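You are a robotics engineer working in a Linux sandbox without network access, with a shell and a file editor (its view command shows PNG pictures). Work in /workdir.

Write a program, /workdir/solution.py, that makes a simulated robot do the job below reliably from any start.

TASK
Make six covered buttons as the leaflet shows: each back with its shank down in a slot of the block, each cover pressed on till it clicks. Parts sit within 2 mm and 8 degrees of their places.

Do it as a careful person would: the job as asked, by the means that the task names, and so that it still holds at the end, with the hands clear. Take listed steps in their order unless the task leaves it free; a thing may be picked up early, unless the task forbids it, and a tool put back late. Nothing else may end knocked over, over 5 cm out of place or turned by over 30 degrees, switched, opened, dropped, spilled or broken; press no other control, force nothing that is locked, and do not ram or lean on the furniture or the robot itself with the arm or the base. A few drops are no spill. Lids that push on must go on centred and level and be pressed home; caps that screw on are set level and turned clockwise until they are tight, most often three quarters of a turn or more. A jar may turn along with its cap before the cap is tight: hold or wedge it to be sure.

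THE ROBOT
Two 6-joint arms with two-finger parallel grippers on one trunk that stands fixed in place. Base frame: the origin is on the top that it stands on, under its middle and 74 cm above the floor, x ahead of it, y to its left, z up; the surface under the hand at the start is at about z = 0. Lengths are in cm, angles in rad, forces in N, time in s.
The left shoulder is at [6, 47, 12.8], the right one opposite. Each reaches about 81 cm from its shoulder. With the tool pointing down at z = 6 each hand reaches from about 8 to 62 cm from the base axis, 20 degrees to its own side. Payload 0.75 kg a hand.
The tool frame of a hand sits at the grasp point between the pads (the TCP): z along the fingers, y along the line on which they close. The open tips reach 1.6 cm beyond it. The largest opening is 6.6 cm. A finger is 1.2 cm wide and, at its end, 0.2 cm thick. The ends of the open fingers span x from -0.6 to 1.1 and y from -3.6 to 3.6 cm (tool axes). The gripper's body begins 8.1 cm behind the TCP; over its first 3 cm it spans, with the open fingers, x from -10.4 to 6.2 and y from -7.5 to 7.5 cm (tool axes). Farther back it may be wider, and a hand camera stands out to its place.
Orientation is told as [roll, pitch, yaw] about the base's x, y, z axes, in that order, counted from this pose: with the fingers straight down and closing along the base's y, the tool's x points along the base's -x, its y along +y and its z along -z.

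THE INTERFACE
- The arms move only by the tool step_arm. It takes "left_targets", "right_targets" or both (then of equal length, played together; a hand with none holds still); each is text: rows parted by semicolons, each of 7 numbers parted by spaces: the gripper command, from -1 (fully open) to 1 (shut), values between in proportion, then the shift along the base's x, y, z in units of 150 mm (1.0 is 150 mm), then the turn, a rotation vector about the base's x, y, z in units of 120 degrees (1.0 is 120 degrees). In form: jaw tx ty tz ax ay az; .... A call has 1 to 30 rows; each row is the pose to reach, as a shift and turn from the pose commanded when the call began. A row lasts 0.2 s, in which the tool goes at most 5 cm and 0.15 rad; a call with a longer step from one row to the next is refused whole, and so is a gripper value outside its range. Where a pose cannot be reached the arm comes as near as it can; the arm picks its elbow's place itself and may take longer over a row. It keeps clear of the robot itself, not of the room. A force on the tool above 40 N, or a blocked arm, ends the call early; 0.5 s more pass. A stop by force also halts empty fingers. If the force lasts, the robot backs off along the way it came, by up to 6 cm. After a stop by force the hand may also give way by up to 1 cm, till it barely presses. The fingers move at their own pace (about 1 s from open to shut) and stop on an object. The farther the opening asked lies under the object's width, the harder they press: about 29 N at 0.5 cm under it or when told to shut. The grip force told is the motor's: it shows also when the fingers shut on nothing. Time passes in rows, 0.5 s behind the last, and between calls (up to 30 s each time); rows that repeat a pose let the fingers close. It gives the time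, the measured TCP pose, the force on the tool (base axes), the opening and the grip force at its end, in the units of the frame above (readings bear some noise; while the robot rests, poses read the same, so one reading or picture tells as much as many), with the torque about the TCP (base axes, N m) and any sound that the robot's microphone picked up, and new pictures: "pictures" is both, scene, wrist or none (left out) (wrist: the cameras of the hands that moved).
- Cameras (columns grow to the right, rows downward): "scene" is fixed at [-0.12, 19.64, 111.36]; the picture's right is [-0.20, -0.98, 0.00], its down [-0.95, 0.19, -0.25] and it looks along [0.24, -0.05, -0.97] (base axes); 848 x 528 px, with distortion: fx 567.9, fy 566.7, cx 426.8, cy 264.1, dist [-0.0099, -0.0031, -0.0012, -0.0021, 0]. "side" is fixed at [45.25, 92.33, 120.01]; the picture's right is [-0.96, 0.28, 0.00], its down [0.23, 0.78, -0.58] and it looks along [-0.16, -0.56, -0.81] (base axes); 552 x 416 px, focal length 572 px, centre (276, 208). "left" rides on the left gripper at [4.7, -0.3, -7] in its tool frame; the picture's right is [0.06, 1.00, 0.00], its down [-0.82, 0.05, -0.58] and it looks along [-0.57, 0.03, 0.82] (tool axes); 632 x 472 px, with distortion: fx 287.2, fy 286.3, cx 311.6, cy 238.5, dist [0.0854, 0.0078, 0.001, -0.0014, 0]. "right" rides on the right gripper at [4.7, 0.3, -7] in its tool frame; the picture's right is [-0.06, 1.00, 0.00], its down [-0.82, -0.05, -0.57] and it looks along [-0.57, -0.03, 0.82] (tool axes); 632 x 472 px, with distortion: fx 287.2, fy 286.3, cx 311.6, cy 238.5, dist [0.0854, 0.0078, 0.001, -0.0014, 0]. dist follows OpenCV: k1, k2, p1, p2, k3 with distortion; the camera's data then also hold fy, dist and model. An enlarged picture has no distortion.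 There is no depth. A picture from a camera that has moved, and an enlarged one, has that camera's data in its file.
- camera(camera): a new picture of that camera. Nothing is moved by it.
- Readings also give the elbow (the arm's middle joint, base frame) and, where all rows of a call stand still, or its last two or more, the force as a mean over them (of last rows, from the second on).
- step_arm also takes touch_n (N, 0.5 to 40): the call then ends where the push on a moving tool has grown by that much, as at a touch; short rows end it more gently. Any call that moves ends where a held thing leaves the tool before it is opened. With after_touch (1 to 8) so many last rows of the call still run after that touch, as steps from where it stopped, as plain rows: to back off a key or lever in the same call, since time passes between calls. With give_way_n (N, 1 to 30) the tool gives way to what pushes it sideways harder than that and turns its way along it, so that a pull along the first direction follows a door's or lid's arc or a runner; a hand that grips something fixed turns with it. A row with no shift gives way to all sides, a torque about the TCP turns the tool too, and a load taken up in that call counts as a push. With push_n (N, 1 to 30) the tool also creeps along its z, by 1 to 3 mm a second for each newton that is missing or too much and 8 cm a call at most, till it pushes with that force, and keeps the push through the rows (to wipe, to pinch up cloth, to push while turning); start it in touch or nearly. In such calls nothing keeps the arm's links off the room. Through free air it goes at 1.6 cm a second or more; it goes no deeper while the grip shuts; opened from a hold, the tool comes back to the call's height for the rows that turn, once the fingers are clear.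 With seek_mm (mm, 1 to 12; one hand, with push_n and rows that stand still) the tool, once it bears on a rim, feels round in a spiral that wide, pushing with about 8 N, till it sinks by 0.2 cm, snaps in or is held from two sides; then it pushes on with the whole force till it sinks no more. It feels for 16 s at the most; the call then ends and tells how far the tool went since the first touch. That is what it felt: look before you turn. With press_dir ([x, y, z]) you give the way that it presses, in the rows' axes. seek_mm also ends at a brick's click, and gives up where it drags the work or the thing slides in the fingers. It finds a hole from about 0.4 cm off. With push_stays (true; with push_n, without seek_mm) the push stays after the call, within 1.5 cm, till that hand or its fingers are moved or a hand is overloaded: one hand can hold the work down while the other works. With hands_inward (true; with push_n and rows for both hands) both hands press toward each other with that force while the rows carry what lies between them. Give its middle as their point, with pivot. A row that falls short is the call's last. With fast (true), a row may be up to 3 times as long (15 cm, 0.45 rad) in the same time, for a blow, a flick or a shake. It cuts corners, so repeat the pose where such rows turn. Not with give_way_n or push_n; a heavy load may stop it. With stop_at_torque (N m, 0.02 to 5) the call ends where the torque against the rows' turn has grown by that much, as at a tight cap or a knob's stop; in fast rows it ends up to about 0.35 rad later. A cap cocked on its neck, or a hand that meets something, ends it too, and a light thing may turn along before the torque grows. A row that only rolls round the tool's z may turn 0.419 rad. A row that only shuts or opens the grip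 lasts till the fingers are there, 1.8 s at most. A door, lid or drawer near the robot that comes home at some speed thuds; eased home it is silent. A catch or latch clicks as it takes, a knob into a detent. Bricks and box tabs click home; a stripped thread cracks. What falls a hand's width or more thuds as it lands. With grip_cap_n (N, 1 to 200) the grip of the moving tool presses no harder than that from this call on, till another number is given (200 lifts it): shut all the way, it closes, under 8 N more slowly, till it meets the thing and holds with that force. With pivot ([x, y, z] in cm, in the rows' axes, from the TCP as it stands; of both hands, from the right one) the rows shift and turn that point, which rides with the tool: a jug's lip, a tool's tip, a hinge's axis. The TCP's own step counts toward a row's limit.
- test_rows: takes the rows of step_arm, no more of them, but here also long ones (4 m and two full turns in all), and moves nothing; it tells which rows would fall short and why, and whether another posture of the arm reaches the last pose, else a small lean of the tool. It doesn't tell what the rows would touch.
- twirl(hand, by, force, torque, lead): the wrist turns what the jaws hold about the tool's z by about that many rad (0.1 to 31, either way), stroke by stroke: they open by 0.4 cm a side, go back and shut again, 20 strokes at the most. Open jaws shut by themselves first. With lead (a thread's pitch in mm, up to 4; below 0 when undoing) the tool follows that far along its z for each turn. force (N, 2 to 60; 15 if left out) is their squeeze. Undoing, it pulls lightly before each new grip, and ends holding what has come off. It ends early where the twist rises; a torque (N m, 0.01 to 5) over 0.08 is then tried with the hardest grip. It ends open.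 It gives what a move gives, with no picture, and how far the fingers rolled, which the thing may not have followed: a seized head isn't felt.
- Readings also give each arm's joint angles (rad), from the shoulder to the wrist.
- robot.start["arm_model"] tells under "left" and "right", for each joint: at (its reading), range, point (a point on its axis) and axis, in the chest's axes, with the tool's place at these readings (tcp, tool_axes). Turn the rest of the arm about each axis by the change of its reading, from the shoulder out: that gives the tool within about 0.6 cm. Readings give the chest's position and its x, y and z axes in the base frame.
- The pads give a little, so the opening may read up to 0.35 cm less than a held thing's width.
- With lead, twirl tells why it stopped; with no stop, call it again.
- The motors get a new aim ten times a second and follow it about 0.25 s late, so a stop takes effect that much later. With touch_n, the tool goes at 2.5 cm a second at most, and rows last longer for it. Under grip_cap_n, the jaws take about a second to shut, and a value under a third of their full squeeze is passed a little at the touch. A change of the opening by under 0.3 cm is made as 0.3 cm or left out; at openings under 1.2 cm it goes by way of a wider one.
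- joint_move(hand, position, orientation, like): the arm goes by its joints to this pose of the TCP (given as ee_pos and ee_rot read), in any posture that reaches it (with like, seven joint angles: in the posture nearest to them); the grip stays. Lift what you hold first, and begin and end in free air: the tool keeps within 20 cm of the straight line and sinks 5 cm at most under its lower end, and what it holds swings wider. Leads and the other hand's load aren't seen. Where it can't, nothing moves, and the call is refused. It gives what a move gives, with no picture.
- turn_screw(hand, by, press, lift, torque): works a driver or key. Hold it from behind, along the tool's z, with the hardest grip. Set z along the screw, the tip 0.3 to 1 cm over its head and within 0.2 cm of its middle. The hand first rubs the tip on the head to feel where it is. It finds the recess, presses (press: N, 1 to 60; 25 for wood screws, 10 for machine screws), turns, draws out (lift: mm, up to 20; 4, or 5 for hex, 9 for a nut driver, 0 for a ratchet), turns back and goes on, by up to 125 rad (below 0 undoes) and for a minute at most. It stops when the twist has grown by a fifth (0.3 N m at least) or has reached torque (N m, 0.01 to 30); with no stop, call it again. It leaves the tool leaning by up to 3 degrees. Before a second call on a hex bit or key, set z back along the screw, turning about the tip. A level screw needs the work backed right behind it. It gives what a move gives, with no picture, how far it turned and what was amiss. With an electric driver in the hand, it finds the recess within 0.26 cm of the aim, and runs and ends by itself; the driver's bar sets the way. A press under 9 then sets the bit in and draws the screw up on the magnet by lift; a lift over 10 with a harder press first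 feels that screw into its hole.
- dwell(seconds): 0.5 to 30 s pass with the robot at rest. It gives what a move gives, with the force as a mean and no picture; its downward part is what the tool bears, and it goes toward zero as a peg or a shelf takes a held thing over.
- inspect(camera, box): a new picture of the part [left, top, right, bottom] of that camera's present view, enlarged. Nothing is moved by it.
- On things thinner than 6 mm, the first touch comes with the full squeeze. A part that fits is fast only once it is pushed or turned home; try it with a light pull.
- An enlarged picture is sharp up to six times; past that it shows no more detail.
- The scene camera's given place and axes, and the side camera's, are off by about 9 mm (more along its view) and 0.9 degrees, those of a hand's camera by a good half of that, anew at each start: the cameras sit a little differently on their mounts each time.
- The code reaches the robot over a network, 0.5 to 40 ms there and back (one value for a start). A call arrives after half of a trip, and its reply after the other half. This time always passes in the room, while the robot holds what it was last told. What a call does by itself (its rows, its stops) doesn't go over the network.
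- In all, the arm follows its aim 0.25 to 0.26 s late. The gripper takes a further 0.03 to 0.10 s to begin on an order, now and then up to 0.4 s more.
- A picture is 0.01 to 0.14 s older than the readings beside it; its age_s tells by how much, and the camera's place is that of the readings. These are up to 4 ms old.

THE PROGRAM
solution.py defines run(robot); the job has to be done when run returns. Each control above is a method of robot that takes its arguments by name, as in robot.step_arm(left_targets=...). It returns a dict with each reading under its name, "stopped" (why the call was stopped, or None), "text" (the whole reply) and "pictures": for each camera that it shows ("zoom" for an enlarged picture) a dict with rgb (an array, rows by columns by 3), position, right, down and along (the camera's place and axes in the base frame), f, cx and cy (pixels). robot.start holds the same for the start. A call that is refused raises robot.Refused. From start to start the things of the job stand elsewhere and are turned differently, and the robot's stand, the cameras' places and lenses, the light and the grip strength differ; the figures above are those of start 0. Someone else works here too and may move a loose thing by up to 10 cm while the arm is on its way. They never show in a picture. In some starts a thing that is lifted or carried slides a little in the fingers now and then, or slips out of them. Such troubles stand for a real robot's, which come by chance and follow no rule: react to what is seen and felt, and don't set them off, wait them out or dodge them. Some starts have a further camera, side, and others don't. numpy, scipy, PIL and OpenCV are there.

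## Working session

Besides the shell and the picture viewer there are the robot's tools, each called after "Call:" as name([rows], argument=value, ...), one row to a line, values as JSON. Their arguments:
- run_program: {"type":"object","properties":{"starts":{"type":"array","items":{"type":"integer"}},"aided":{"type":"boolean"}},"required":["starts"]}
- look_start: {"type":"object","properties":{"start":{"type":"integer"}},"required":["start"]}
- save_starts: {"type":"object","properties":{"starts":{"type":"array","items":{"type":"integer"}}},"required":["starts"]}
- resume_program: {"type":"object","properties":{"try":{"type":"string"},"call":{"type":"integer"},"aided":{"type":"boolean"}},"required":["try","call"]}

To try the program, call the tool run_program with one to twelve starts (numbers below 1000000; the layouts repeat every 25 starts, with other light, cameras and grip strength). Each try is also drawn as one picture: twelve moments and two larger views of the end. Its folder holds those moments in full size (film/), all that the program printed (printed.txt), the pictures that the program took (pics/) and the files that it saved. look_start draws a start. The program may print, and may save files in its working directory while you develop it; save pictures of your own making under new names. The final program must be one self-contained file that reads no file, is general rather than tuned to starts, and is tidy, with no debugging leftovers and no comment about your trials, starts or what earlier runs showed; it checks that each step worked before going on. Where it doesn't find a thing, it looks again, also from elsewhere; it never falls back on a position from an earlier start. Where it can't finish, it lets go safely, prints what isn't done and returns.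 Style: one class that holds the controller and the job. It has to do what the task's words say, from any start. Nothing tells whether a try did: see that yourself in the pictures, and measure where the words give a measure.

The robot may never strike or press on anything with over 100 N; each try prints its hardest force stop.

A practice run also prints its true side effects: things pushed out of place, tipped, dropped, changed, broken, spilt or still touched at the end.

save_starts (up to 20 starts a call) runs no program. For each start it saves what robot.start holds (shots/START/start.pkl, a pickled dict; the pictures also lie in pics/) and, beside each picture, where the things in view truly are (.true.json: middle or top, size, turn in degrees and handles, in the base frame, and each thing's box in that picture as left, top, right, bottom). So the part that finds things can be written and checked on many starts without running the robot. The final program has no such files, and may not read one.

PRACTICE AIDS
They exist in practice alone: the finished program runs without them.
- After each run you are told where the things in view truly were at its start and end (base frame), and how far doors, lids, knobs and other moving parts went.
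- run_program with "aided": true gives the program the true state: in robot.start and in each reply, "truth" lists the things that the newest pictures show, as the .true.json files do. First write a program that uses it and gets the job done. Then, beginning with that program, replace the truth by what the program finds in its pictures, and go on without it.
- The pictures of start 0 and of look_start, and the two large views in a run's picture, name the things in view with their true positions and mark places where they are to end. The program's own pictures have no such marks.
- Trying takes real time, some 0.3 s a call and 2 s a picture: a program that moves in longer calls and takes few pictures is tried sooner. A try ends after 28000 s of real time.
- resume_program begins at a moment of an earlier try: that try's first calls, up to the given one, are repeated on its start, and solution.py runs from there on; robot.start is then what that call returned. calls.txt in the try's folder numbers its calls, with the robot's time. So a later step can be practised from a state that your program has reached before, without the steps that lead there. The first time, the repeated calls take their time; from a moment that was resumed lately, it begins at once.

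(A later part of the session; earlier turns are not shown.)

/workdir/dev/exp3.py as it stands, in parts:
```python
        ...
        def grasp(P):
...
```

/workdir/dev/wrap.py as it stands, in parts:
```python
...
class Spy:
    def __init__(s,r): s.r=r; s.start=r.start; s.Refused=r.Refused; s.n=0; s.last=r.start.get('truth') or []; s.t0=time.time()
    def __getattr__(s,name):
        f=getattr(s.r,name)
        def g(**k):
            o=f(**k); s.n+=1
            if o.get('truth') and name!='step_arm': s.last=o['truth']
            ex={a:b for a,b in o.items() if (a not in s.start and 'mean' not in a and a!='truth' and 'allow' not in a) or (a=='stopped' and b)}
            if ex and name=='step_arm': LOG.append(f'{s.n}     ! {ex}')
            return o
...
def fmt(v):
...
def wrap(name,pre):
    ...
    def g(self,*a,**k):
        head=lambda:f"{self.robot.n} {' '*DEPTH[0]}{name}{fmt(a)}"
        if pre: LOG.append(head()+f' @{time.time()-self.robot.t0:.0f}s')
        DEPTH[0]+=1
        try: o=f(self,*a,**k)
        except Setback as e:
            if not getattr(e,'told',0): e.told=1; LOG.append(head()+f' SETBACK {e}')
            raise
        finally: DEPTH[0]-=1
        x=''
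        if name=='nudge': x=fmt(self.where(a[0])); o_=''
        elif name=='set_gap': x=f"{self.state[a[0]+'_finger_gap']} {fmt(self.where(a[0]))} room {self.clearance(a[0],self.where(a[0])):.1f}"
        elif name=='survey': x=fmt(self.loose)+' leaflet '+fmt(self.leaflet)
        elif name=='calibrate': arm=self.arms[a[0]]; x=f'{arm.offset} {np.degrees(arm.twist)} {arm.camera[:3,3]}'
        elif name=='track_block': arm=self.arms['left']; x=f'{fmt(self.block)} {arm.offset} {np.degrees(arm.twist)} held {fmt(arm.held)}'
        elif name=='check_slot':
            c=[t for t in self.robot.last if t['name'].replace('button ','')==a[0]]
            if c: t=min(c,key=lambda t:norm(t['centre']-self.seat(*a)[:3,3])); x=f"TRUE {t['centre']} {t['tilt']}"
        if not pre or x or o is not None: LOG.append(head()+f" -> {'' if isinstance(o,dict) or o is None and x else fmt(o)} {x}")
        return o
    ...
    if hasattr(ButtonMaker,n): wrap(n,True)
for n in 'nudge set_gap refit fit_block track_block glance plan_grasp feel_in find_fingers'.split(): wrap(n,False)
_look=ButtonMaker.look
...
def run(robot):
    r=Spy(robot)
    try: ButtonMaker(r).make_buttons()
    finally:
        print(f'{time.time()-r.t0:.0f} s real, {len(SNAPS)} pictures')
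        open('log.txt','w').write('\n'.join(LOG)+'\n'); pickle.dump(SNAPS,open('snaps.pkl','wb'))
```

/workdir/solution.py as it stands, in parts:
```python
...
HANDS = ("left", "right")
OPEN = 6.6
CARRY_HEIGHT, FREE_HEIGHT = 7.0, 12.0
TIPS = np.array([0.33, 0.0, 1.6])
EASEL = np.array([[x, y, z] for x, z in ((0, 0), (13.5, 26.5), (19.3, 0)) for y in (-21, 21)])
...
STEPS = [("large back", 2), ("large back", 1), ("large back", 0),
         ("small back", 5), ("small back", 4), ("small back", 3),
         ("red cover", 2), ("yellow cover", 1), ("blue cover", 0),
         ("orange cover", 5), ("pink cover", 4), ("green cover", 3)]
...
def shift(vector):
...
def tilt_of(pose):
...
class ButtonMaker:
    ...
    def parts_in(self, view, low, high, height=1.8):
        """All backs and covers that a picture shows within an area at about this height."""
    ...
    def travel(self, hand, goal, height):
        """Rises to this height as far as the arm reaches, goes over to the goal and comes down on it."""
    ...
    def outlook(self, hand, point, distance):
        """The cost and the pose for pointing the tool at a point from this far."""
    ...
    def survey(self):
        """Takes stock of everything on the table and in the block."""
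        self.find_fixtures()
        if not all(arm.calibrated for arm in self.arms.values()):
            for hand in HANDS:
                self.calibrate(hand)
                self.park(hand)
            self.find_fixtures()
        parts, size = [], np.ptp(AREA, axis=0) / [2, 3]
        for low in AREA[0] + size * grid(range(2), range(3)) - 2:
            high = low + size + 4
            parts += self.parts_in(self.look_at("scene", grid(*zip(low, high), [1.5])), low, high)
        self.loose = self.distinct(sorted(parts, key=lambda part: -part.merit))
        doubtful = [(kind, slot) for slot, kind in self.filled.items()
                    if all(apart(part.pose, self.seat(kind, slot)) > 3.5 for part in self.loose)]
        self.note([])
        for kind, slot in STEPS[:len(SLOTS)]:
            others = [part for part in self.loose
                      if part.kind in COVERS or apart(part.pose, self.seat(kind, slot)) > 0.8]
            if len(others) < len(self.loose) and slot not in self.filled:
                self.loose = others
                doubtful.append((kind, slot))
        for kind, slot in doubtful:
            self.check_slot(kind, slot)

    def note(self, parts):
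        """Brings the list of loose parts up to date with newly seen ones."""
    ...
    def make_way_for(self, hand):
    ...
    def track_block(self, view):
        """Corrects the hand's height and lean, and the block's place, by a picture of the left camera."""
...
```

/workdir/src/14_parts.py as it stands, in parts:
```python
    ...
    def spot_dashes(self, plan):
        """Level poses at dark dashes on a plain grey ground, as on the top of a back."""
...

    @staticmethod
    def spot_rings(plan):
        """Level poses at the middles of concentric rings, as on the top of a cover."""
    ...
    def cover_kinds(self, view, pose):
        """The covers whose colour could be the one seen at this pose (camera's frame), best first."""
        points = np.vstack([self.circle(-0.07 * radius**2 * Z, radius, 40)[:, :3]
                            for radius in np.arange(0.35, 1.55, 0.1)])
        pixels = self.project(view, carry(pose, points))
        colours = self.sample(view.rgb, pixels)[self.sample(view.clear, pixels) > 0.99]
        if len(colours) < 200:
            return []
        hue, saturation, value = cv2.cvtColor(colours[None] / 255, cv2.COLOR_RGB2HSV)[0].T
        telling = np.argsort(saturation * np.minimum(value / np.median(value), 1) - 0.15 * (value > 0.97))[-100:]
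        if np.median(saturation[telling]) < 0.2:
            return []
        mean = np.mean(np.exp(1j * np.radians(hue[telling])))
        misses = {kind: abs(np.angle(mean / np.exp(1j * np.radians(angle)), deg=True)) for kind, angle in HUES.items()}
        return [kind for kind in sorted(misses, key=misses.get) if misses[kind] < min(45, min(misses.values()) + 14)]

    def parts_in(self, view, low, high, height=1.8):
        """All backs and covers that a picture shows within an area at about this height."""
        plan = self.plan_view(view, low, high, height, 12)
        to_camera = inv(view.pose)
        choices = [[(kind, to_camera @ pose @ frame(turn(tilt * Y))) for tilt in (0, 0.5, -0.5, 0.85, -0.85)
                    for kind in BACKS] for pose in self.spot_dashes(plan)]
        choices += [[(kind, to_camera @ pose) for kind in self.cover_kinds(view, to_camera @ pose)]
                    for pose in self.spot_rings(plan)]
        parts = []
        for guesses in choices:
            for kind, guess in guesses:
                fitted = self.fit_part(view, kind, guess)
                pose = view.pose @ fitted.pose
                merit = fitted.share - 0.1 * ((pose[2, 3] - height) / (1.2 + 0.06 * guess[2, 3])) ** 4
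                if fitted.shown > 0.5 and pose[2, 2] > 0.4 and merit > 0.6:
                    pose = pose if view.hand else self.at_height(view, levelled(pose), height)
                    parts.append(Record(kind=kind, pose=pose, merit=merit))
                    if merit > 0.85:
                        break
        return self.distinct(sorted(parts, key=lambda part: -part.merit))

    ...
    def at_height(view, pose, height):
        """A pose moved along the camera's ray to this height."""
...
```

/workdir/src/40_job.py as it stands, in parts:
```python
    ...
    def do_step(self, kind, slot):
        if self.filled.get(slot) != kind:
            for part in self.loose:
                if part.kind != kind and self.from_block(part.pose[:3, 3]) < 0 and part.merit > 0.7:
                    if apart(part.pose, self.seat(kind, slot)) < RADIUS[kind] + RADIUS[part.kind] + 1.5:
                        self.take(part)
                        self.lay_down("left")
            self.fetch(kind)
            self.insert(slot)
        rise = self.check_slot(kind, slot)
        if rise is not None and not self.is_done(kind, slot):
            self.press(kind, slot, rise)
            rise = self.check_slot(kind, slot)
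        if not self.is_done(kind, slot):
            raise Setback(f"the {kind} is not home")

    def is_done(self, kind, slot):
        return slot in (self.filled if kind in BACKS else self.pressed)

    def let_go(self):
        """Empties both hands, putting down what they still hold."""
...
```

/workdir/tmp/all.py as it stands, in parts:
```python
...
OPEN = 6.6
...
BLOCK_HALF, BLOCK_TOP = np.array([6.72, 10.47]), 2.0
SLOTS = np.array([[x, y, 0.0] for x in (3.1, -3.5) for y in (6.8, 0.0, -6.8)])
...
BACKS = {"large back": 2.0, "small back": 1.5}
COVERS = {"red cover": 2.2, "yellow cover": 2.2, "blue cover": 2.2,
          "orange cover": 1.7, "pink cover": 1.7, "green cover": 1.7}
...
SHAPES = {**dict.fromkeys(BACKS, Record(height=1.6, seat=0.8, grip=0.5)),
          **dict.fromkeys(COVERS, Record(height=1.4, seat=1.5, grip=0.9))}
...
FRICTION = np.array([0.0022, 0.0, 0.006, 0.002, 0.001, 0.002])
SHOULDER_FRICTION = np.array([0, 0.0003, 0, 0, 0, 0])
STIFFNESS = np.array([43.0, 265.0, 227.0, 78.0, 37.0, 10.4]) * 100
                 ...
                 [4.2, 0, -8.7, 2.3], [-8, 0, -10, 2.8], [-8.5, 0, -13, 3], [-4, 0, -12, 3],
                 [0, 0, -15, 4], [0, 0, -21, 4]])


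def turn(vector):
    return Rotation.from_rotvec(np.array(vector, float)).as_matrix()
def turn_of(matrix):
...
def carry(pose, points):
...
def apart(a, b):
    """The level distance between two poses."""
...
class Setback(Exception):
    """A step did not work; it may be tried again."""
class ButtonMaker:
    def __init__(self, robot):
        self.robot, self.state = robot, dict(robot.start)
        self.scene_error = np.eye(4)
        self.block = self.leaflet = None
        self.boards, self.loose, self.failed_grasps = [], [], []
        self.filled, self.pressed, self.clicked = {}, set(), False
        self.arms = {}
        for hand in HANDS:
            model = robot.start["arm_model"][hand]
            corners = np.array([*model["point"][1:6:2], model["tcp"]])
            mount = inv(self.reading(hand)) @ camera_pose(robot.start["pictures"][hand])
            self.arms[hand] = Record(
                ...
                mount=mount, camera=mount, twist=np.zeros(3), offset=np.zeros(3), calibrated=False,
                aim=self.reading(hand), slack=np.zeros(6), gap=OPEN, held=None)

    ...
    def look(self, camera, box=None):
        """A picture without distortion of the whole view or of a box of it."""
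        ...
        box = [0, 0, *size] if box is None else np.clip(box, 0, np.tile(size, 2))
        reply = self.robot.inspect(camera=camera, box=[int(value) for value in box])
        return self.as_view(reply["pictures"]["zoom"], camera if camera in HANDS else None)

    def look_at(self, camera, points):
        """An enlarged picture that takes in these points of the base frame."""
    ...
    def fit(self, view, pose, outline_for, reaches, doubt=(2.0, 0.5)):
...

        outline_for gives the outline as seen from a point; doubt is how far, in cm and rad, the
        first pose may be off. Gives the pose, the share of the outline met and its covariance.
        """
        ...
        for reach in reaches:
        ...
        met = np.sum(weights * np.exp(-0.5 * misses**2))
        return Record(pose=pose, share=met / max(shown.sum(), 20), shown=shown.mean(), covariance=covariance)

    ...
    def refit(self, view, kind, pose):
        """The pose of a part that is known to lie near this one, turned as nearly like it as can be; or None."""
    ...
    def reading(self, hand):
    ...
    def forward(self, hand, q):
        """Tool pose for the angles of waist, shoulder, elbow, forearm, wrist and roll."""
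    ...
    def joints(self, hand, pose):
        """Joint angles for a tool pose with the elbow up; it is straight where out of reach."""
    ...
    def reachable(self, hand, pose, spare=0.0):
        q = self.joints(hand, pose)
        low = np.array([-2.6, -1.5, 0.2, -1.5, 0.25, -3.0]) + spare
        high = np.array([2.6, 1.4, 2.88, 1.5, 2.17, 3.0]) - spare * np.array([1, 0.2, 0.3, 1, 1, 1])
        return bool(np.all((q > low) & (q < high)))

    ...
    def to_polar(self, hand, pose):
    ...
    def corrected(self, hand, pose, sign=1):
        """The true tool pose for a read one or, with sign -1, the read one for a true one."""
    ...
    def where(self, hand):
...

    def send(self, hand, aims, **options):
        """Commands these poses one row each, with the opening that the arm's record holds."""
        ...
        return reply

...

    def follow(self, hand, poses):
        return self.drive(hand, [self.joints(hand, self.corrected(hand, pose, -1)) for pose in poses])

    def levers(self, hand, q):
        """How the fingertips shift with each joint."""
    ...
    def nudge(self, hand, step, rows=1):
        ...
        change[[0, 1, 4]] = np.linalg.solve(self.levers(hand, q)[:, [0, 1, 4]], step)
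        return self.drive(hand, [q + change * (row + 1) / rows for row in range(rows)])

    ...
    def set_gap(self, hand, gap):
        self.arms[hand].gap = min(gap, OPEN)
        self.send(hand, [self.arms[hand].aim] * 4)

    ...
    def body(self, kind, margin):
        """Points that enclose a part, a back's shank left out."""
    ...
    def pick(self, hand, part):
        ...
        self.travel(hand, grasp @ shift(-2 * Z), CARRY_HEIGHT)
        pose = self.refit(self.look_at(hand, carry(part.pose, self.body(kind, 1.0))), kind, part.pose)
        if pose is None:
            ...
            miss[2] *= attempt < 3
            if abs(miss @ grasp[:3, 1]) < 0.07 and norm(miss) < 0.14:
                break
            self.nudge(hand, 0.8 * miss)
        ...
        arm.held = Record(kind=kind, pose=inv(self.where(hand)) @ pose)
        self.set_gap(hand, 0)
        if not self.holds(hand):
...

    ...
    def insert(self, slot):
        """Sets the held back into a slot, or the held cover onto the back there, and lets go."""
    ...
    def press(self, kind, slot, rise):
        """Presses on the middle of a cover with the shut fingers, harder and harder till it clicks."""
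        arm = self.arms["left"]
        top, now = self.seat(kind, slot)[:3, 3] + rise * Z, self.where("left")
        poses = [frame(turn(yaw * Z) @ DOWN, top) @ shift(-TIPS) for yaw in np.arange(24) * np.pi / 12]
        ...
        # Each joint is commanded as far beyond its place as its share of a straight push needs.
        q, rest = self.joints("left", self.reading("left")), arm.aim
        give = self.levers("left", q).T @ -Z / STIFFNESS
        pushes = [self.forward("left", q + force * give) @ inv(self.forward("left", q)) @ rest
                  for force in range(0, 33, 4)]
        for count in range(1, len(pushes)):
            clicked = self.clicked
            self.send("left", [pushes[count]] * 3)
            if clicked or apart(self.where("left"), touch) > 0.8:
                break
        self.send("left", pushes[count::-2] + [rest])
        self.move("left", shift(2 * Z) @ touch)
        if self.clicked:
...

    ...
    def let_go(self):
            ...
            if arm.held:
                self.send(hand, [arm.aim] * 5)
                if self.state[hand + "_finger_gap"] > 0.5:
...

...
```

```bash
cd /workdir && cp -r src tmp/src_v1 && python3 - <<'E'
import re
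def sub(f,a,b,n=1):
    s=open(f).read(); assert s.count(a)>=1,(f,a); open(f,'w').write(s.replace(a,b) if n==0 else s.replace(a,b,n))
H,P,T,R,A,M,S,J=[f'src/{n}.py' for n in '00_head 10_pictures 12_things 14_parts 20_arm 22_motion 30_survey 40_job'.split()]
sub(H,'''[0, 0, -15, 4], [0, 0, -21, 4]])
''','''[0, 0, -15, 4], [0, 0, -21, 4]])
# Points of the tool's frame, each with the distance that the robot keeps it from the arm's own base.
GUARDED = np.array([[0, 3.6, 0, 13.3], [0, -3.6, 0, 13.3], [0, 5, -8, 15.5], [0, -5, -8, 15.5], [0, 0, -20, 15.2]])
''')
sub(H,"aim=self.reading(hand), slack","slack")
sub(A,'''        q = self.joints(hand, pose)
        low =''','''        pose = self.corrected(hand, pose, -1)
        q = self.joints(hand, pose)
        from_base = norm((carry(pose, GUARDED[:, :3]) - self.arms[hand].shoulder)[:, :2], axis=1)
        low =''')
sub(A,"return bool(np.all((q > low) & (q < high)))","return bool(np.all((q > low) & (q < high)) and np.all(from_base > GUARDED[:, 3] + 5 * spare))")
s=open(M).read()
a=s.index('    def send('); b=s.index('    def follow(')
s=s[:a]+'''    def listen(self, reply):
        self.clicked |= any(sound in str(reply.get("heard")) for sound in ("snap", "click"))
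        return reply

    def send(self, hand, aims):
        """Leads the command from the first of these poses through the others, one row each."""
        arm = self.arms[hand]
        for first in range(0, len(aims) - 1, 30):
            start, *rest = aims[first:first + 31]
            rows = [[1 - 2 * arm.gap / OPEN, *(aim - start)[:3, 3] / 15, *turn_of(aim @ inv(start)) / np.radians(120)]
                    for aim in rest]
            text = ";".join(" ".join(f"{value:.6f}" for value in row) for row in rows)
            self.state.update(self.listen(self.robot.step_arm(**{hand + "_targets": text})))
            if self.state["stopped"]:
                arm.slack = np.zeros(6)
                raise Setback(f"the {hand} arm was stopped: {self.state['stopped']}")

    def drive(self, hand, postures):
        """Leads the joints through these angles, allowing for their friction."""
        arm = self.arms[hand]
        q = self.joints(hand, self.reading(hand))
        aims = [self.forward(hand, q + arm.slack)]
        for goal in postures:
            friction = FRICTION + SHOULDER_FRICTION * self.to_polar(hand, self.forward(hand, goal))[1]
            arm.slack = np.where(np.abs(goal - q) > 4e-4, np.sign(goal - q) * friction, arm.slack)
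            aims.append(self.forward(hand, goal + arm.slack))
            q = goal
        self.send(hand, aims + aims[-1:] * 2)

'''+s[b:]
open(M,'w').write(s)
sub(M,"        return self.drive(hand, [self.joints(","        self.drive(hand, [self.joints(")
sub(M,"        return self.drive(hand, [q + change","        rows = max(rows, int(np.abs(change).sum() / 0.04) + 1)\n        self.drive(hand, [q + change")
sub(M,"self.send(hand, [self.arms[hand].aim] * 4)","self.send(hand, [self.reading(hand)] * 5)")
sub(P,"reply = self.robot.inspect(camera=camera, box=[int(value) for value in box])","reply = self.listen(self.robot.inspect(camera=camera, box=[int(value) for value in box]))")
sub(P,"Gives the pose, the share of the outline met and its covariance.","Gives the pose and the shares of the outline that are met and shown.")
sub(P,", covariance=covariance)",")")
sub(J,"self.refit(self.look_at(hand, carry(part.pose, self.body(kind, 1.0))), kind, part.pose)","self.refit(self.look(hand), kind, part.pose)")
sub(J,'''            if abs(miss @ grasp[:3, 1]) < 0.07 and norm(miss) < 0.14:
''','''            if abs(miss @ grasp[:3, 1]) < 0.07 and norm(miss) < 0.14 or norm(miss) > 1:
''')
sub(J,'''        q, rest = self.joints("left", self.reading("left")), arm.aim
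        give = self.levers("left", q).T @ -Z / STIFFNESS
        pushes = [self.forward("left", q + force * give) @ inv(self.forward("left", q)) @ rest
                  for force in range(0, 33, 4)]
        for count in range(1, len(pushes)):
            clicked = self.clicked
            self.send("left", [pushes[count]] * 3)
            if clicked or apart(self.where("left"), touch) > 0.8:
                break
        self.send("left", pushes[count::-2] + [rest])
''','''        q = self.joints("left", self.reading("left"))
        give = self.levers("left", q).T @ -Z / STIFFNESS
        pushes = [self.forward("left", q + force * give) for force in range(0, 33, 4)]
        for count in range(1, len(pushes)):
            clicked = self.clicked
            self.send("left", [pushes[count - 1]] + [pushes[count]] * 3)
            if clicked or apart(self.where("left"), touch) > 0.8:
                break
        self.send("left", pushes[count::-2] + pushes[:1])
''')
sub(J,'''till it clicks."""
        arm = self.arms["left"]
''','''till it clicks."""
''')
sub(J,"self.send(hand, [arm.aim] * 5)","self.set_gap(hand, 0)")
E
grep -n -A8 ' sweep(' runs/013_start3/log.txt | cut -c1-200; cat dev/test_scene.py; cat dev/ds.py
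```

```text
82:78  sweep(large back) @129s
83-81   glance(right, [ 58.46 -13.63   1.  ], 16) -> (blue cover[ 58.77 -13.43   1.28]t1y0m0.92) 
84-84   glance(left, [53.12 38.1   1.  ], 16) -> (large back[56.34 41.61  1.58]t3y50m0.84) 
85-84  plan_grasp(left, large back[56.34 41.61  1.58]t3y50m0.84) -> (0.95, [56.6  41.87  2.36]t3y50) 
86-84  plan_grasp(right, large back[56.34 41.61  1.58]t3y50m0.84) -> (inf, None) 
87-84  pick(left, large back[56.34 41.61  1.58]t3y50m0.84) @144s
88-84   plan_grasp(left, large back[56.34 41.61  1.58]t3y50m0.84) -> (0.95, [56.6  41.87  2.36]t3y50) 
89-86   glance(left, [56.34 41.61  1.58], 8) -> (large back[56.66 41.74  1.63]t0y50m0.82) 
90-86   plan_grasp(left, large back[56.66 41.74  1.63]t0y50m0.82) -> (0.56, [56.8  42.03  2.43]t0y65) 
from lib import *
import time
ims=[]
for s,d in load():
    m=ButtonMaker(Record(start=d['start'])); P=d['pics']; t0=time.time()
    al={(t['name'],tuple(t['centre'])):t for p in P[:7] for t in p['truth']}; th=[t for t in al.values() if t['name'].endswith(('button back','button cover'))]
    B=[p for p in P if p['tag']=='block'][0]['block']
    v=getview(m,P[0]); m.block=next(m.block_guesses(v,[15,-10],[48,38]))
    m.scene_error=shift(B+2*Z-m.block[:3,3]); m.block=shift(B+2*Z); sv=getview(m,P[0]); m.leaflet=m.find_leaflet(sv); m.boards=m.find_boards(sv)
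    parts=[]
    for p,(cx,cy) in zip([p for p in P if p['tag']=='tile'],grid([20,48],[-17,16,49])): parts+=m.parts_in(getview(m,p),[cx-17,cy-20],[cx+17,cy+20])
    parts=m.distinct(sorted(parts,key=lambda p:-p.merit)); out=[]
    for p in parts:
        t=min(th,key=lambda t:norm(t['centre'][:2]-p.pose[:2,3])); e=norm(t['centre'][:2]-p.pose[:2,3])
        if e>2 or t['name'].replace('button ','')!=p.kind: out.append(f'WRONG {p.kind} {p.pose[:2,3].round()} {p.merit:.2f}')
        else:
            t['hit']=p.merit
            if abs(np.degrees(tilt_of(p.pose))-t['tilt'])>12: out.append(f"tilt {p.kind} {np.degrees(tilt_of(p.pose)):.0f}/{t['tilt']}")
    out+=[f"MISS {t['name']} {t['centre']} {t['tilt']}" for t in th if 'hit' not in t]
    print(s,round(time.time()-t0),'min',round(min(t.get('hit',1) for t in th),2),out)
    pl=m.plan_view(sv,*AREA,.8,3); im=np.ascontiguousarray(pl.rgb[:,:,::-1]).astype('uint8')
    for b in m.boards: cv2.polylines(im,[((b-pl.low)*3)[:,::-1].astype(np.int32)],True,(0,0,255))
    ims.append(im[::-1,::-1])
mont('/workdir/tmp/m.png',ims,4,324,180)
import pickle,glob,sys,numpy as np,cv2
sys.path.insert(0,'/workdir')
from mont import mont
def load(pat='00[67]_*'):
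    for f in sorted(glob.glob(f'/workdir/runs/{pat}/data.pkl'),key=lambda f:int(f.split('start')[1].split('/')[0])):
        yield int(f.split('start')[1].split('/')[0]),pickle.load(open(f,'rb'))
def lab(im,t):
    im=np.ascontiguousarray(im); s=im.shape[1]/500; cv2.putText(im,str(t),(3,int(28*s)),0,s,(0,255,255),max(1,int(2*s))); return im
```

```bash
cd /workdir && cat > dev/ed.py <<'E'
def sub(f,a,b,n=1):
    s=open(f).read(); assert s.count(a)>=1,(f,a); open(f,'w').write(s.replace(a,b) if n==0 else s.replace(a,b,n))
def swap(f,name,new):
    import re
    s=open(f).read(); a=s.index(f'    def {name}(')
    m=re.search(r'\n\n+(    (def |@|# ---)|def )',s[a:]); b=a+m.start()+1 if m else len(s)
    open(f,'w').write(s[:a]+new.strip('\n')+'\n'+s[b:])
H,P,T,R,A,M,S,J=[f'/workdir/src/{n}.py' for n in '00_head 10_pictures 12_things 14_parts 20_arm 22_motion 30_survey 40_job'.split()]
E
python3 - <<'E'
import sys; sys.path.insert(0,'dev')
from ed import *
sub(R,'''        if np.median(saturation[telling]) < 0.2:
            return []
''','''        burnt_white = ["yellow cover", "orange cover"] * int(np.median(colours[:, :2].min(1)) > 235)
        if np.median(saturation[telling]) < 0.2:
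            return burnt_white
''')
sub(R,'''        return [kind for kind in sorted(misses, key=misses.get) if misses[kind] < min(45, min(misses.values()) + 14)]
''','''        limit = min(45, min(misses.values()) + 14)
        return [kind for kind in sorted(misses, key=misses.get) if misses[kind] < limit] + burnt_white
''')
sub(R,'''                if fitted.shown > 0.5 and pose[2, 2] > 0.4 and merit > 0.6:
''','''                if fitted.shown > 0.5 and pose[2, 2] > 0.4 and merit > 0.6 and not self.is_mirage(view, kind, pose):
''')
sub(R,'''    @staticmethod
    def distinct(''','''    def is_mirage(self, view, kind, pose):
        """Tells whether what looks like a part is a piece of an arm's base, or an empty slot in its ring."""
        place = self.at_height(view, pose, BLOCK_TOP)[:3, 3]
        on_slot = np.min(norm(carry(self.block, SLOTS) - place, axis=1)) < 0.8
        out_of_level = abs(pose[2, 3] - BLOCK_TOP - SHAPES[kind].seat) > 0.6
        return (any(norm((place - arm.shoulder)[:2]) < 12 for arm in self.arms.values())
                or bool(view.hand) and kind in BACKS and on_slot and out_of_level)

    @staticmethod
    def distinct(''')
sub(R,'''for pose in self.spot_dashes(plan)]
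        choices += [[(kind, to_camera @ pose) for kind in self.cover_kinds(view, to_camera @ pose)]
                    for pose in self.spot_rings(plan)]
''','''for pose in self.spot_dashes(plan)]
        for pose in self.spot_rings(plan):
            known = [part.kind for part in self.loose if part.kind in COVERS and apart(part.pose, pose) < 2]
            kinds = dict.fromkeys(self.cover_kinds(view, to_camera @ pose) + known)
            choices.append([(kind, to_camera @ pose) for kind in kinds])
''')
E
sed -n '/def check_slot/,$p' src/30_survey.py | head -5; tail -c 100 src/30_survey.py | od -c | tail -3; tail -c 50 src/14_parts.py | od -c | tail -3
```

```text
    def check_slot(self, kind, slot):
        """Looks whether this part sits in this slot; gives how high over home it sits, or None."""
        self.make_way_for("left")
        above = self.outlook("left", self.seat(kind, slot)[:3, 3], 6)[1]
        if apart(self.where("left"), self.seat(kind, slot)) < 2:
0000120                                   r   e   t   u   r   n       N
0000140   o   n   e  \n
0000144
0000040   t   a   n   2   (   y   ,       x   )   )       *       Z   )
0000060   )  \n
0000062
```

```bash
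cd /workdir && python3 - <<'E'
import sys; sys.path.insert(0,'dev')
from ed import *
swap(R,'is_mirage','''
    def is_mirage(self, view, kind, pose):
        """Tells whether what looks like a part is a piece of an arm's base, or an empty slot in its ring."""
        place = self.at_height(view, pose, BLOCK_TOP)[:3, 3]
        like_slot = (kind in BACKS and np.min(norm(carry(self.block, SLOTS) - place, axis=1)) < 0.8
                     and abs(pose[:3, 0] @ self.block[:3, 1]) < 0.15)
        if view.hand and like_slot:
            return abs(pose[2, 3] - BLOCK_TOP - SHAPES[kind].seat) > 0.6
        return any(norm((place - arm.shoulder)[:2]) < 12 for arm in self.arms.values())
''')
sub(S,'''        doubtful = [(kind, slot) for slot, kind in self.filled.items()
                    if all(apart(part.pose, self.seat(kind, slot)) > 3.5 for part in self.loose)]
''','''        doubtful = [(kind, slot) for slot, kind in self.filled.items()
                    if all(apart(part.pose, self.seat(kind, slot)) > (1.2 if part.kind == kind else 3.5)
                           for part in self.loose)]
''')
swap(S,'check_slot','''
    def check_slot(self, kind, slot):
        """Looks whether this part sits in this slot; gives how high over home it sits, or None."""
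        self.make_way_for("left")
        self.filled[slot] = kind
        now, middle = self.where("left"), self.seat(kind, slot)[:3, 3]
        slack = 1 if kind in BACKS else 1.8
        for distance in (6, 3.5):
            if norm((now[:3, 3] - middle)[:2]) < 2 and distance == 6:
                self.travel("left", shift((9 - now[2, 3]) * Z) @ now, 9)
            else:
                self.travel("left", self.outlook("left", middle, distance)[1], 9)
            view = self.look("left")
            self.track_block(view)
            seat = self.seat(kind, slot)
            seen = self.refit(view, kind, seat)
            if seen is not None and apart(seen, seat) < 0.2 * slack and tilt_of(seen) < 0.13 * slack:
                if (seen - seat)[2, 3] < 0.35 * slack:
                    self.note([])
                    return (seen - seat)[2, 3]
        self.filled[slot] = next(back for back, place in STEPS if place == slot)
        if kind in BACKS:
            del self.filled[slot]
        self.note(self.parts_in(view, middle[:2] - 4, middle[:2] + 4, middle[2] + 0.5))
        return None
''')
sub(J,"        if self.filled.get(slot) != kind:\n","        if self.filled.get(slot) != kind and slot not in self.pressed:\n")
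swap(J,'is_done','''
    def is_done(self, kind, slot):
        return slot in self.filled if kind in BACKS else slot in self.pressed and self.filled.get(slot) == kind
''')
swap(J,'make_buttons','''
    def attempt(self, action, *arguments):
        """Tells whether an action came to its end."""
        try:
            action(*arguments)
        except (Setback, self.robot.Refused) as trouble:
            print(f"Setback: {trouble}.")
            return False
        return True

    def make_buttons(self):
        """Works through the steps, and takes stock at first, after each setback and at the end."""
        tries, surveyed = dict.fromkeys(STEPS, 0), False
        while surveyed or any(self.attempt(self.let_go) and self.attempt(self.survey) for _ in range(5)):
            steps = [(kind, slot) for kind, slot in STEPS if not self.is_done(kind, slot)
                     and tries[kind, slot] < TRIES and (kind in BACKS or slot in self.filled)]
            if not steps:
                break
            tries[steps[0]] += 1
            surveyed = self.attempt(self.do_step, *steps[0]) and len(steps) > 1
        self.attempt(self.let_go)
        for hand in HANDS:
            self.attempt(self.park, hand)
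        undone = [f"{kind} (slot {slot + 1})" for kind, slot in STEPS if not self.is_done(kind, slot)]
        print("Not done: " + ", ".join(undone) if undone else "All six buttons are made.")
''')
sub(H,"OPEN = 6.6\n","OPEN = 6.6\nTRIES = 8\n")
s=open('dev/wrap.py').read()
s=s.replace("and 'allow' not in a)","and 'allow' not in a and a!='stops so far')")
s=s.replace("'nudge set_gap refit fit_block track_block glance plan_grasp feel_in find_fingers'","'nudge set_gap refit find_block track_block glance plan_grasp feel_in find_fingers'")
s=s.replace("""LOG.append(head()+f' SETBACK {e}')
""","""LOG.append(head()+f' SETBACK {e} pic{len(SNAPS)-1} gaps {self.state["left_finger_gap"]} {self.state["right_finger_gap"]}')
""")
s=s.replace("x=fmt(self.loose)+' leaflet '+fmt(self.leaflet)","""x=fmt(self.loose)+' leaflet '+fmt(self.leaflet)+'\\n      TRUTH '+'; '.join(f"{t['name'].replace('button ','')} {t['centre']} T{t['tilt']}" for t in self.robot.scene.values() if t['name'].endswith(('n back','n cover','block')))""")
s=s.replace("s.t0=time.time()\n","s.t0=time.time(); s.scene={}\n",1)
s=s.replace("""            ex={a:b""","""            if k.get('camera')=='scene':
                if k['box'][:3]==[0,0,848]: s.scene={}
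                s.scene.update({(t['name'],tuple(t['centre'])):t for t in o.get('truth') or [] if 'centre' in t})
            ex={a:b""")
open('dev/wrap.py','w').write(s)
E
cat src/*.py dev/wrap.py > solution.py; python3 -c "import solution" && tail -5 src/40_job.py
```

```text
        print("Not done: " + ", ".join(undone) if undone else "All six buttons are made.")


def run(robot):
    ButtonMaker(robot).make_buttons()
```

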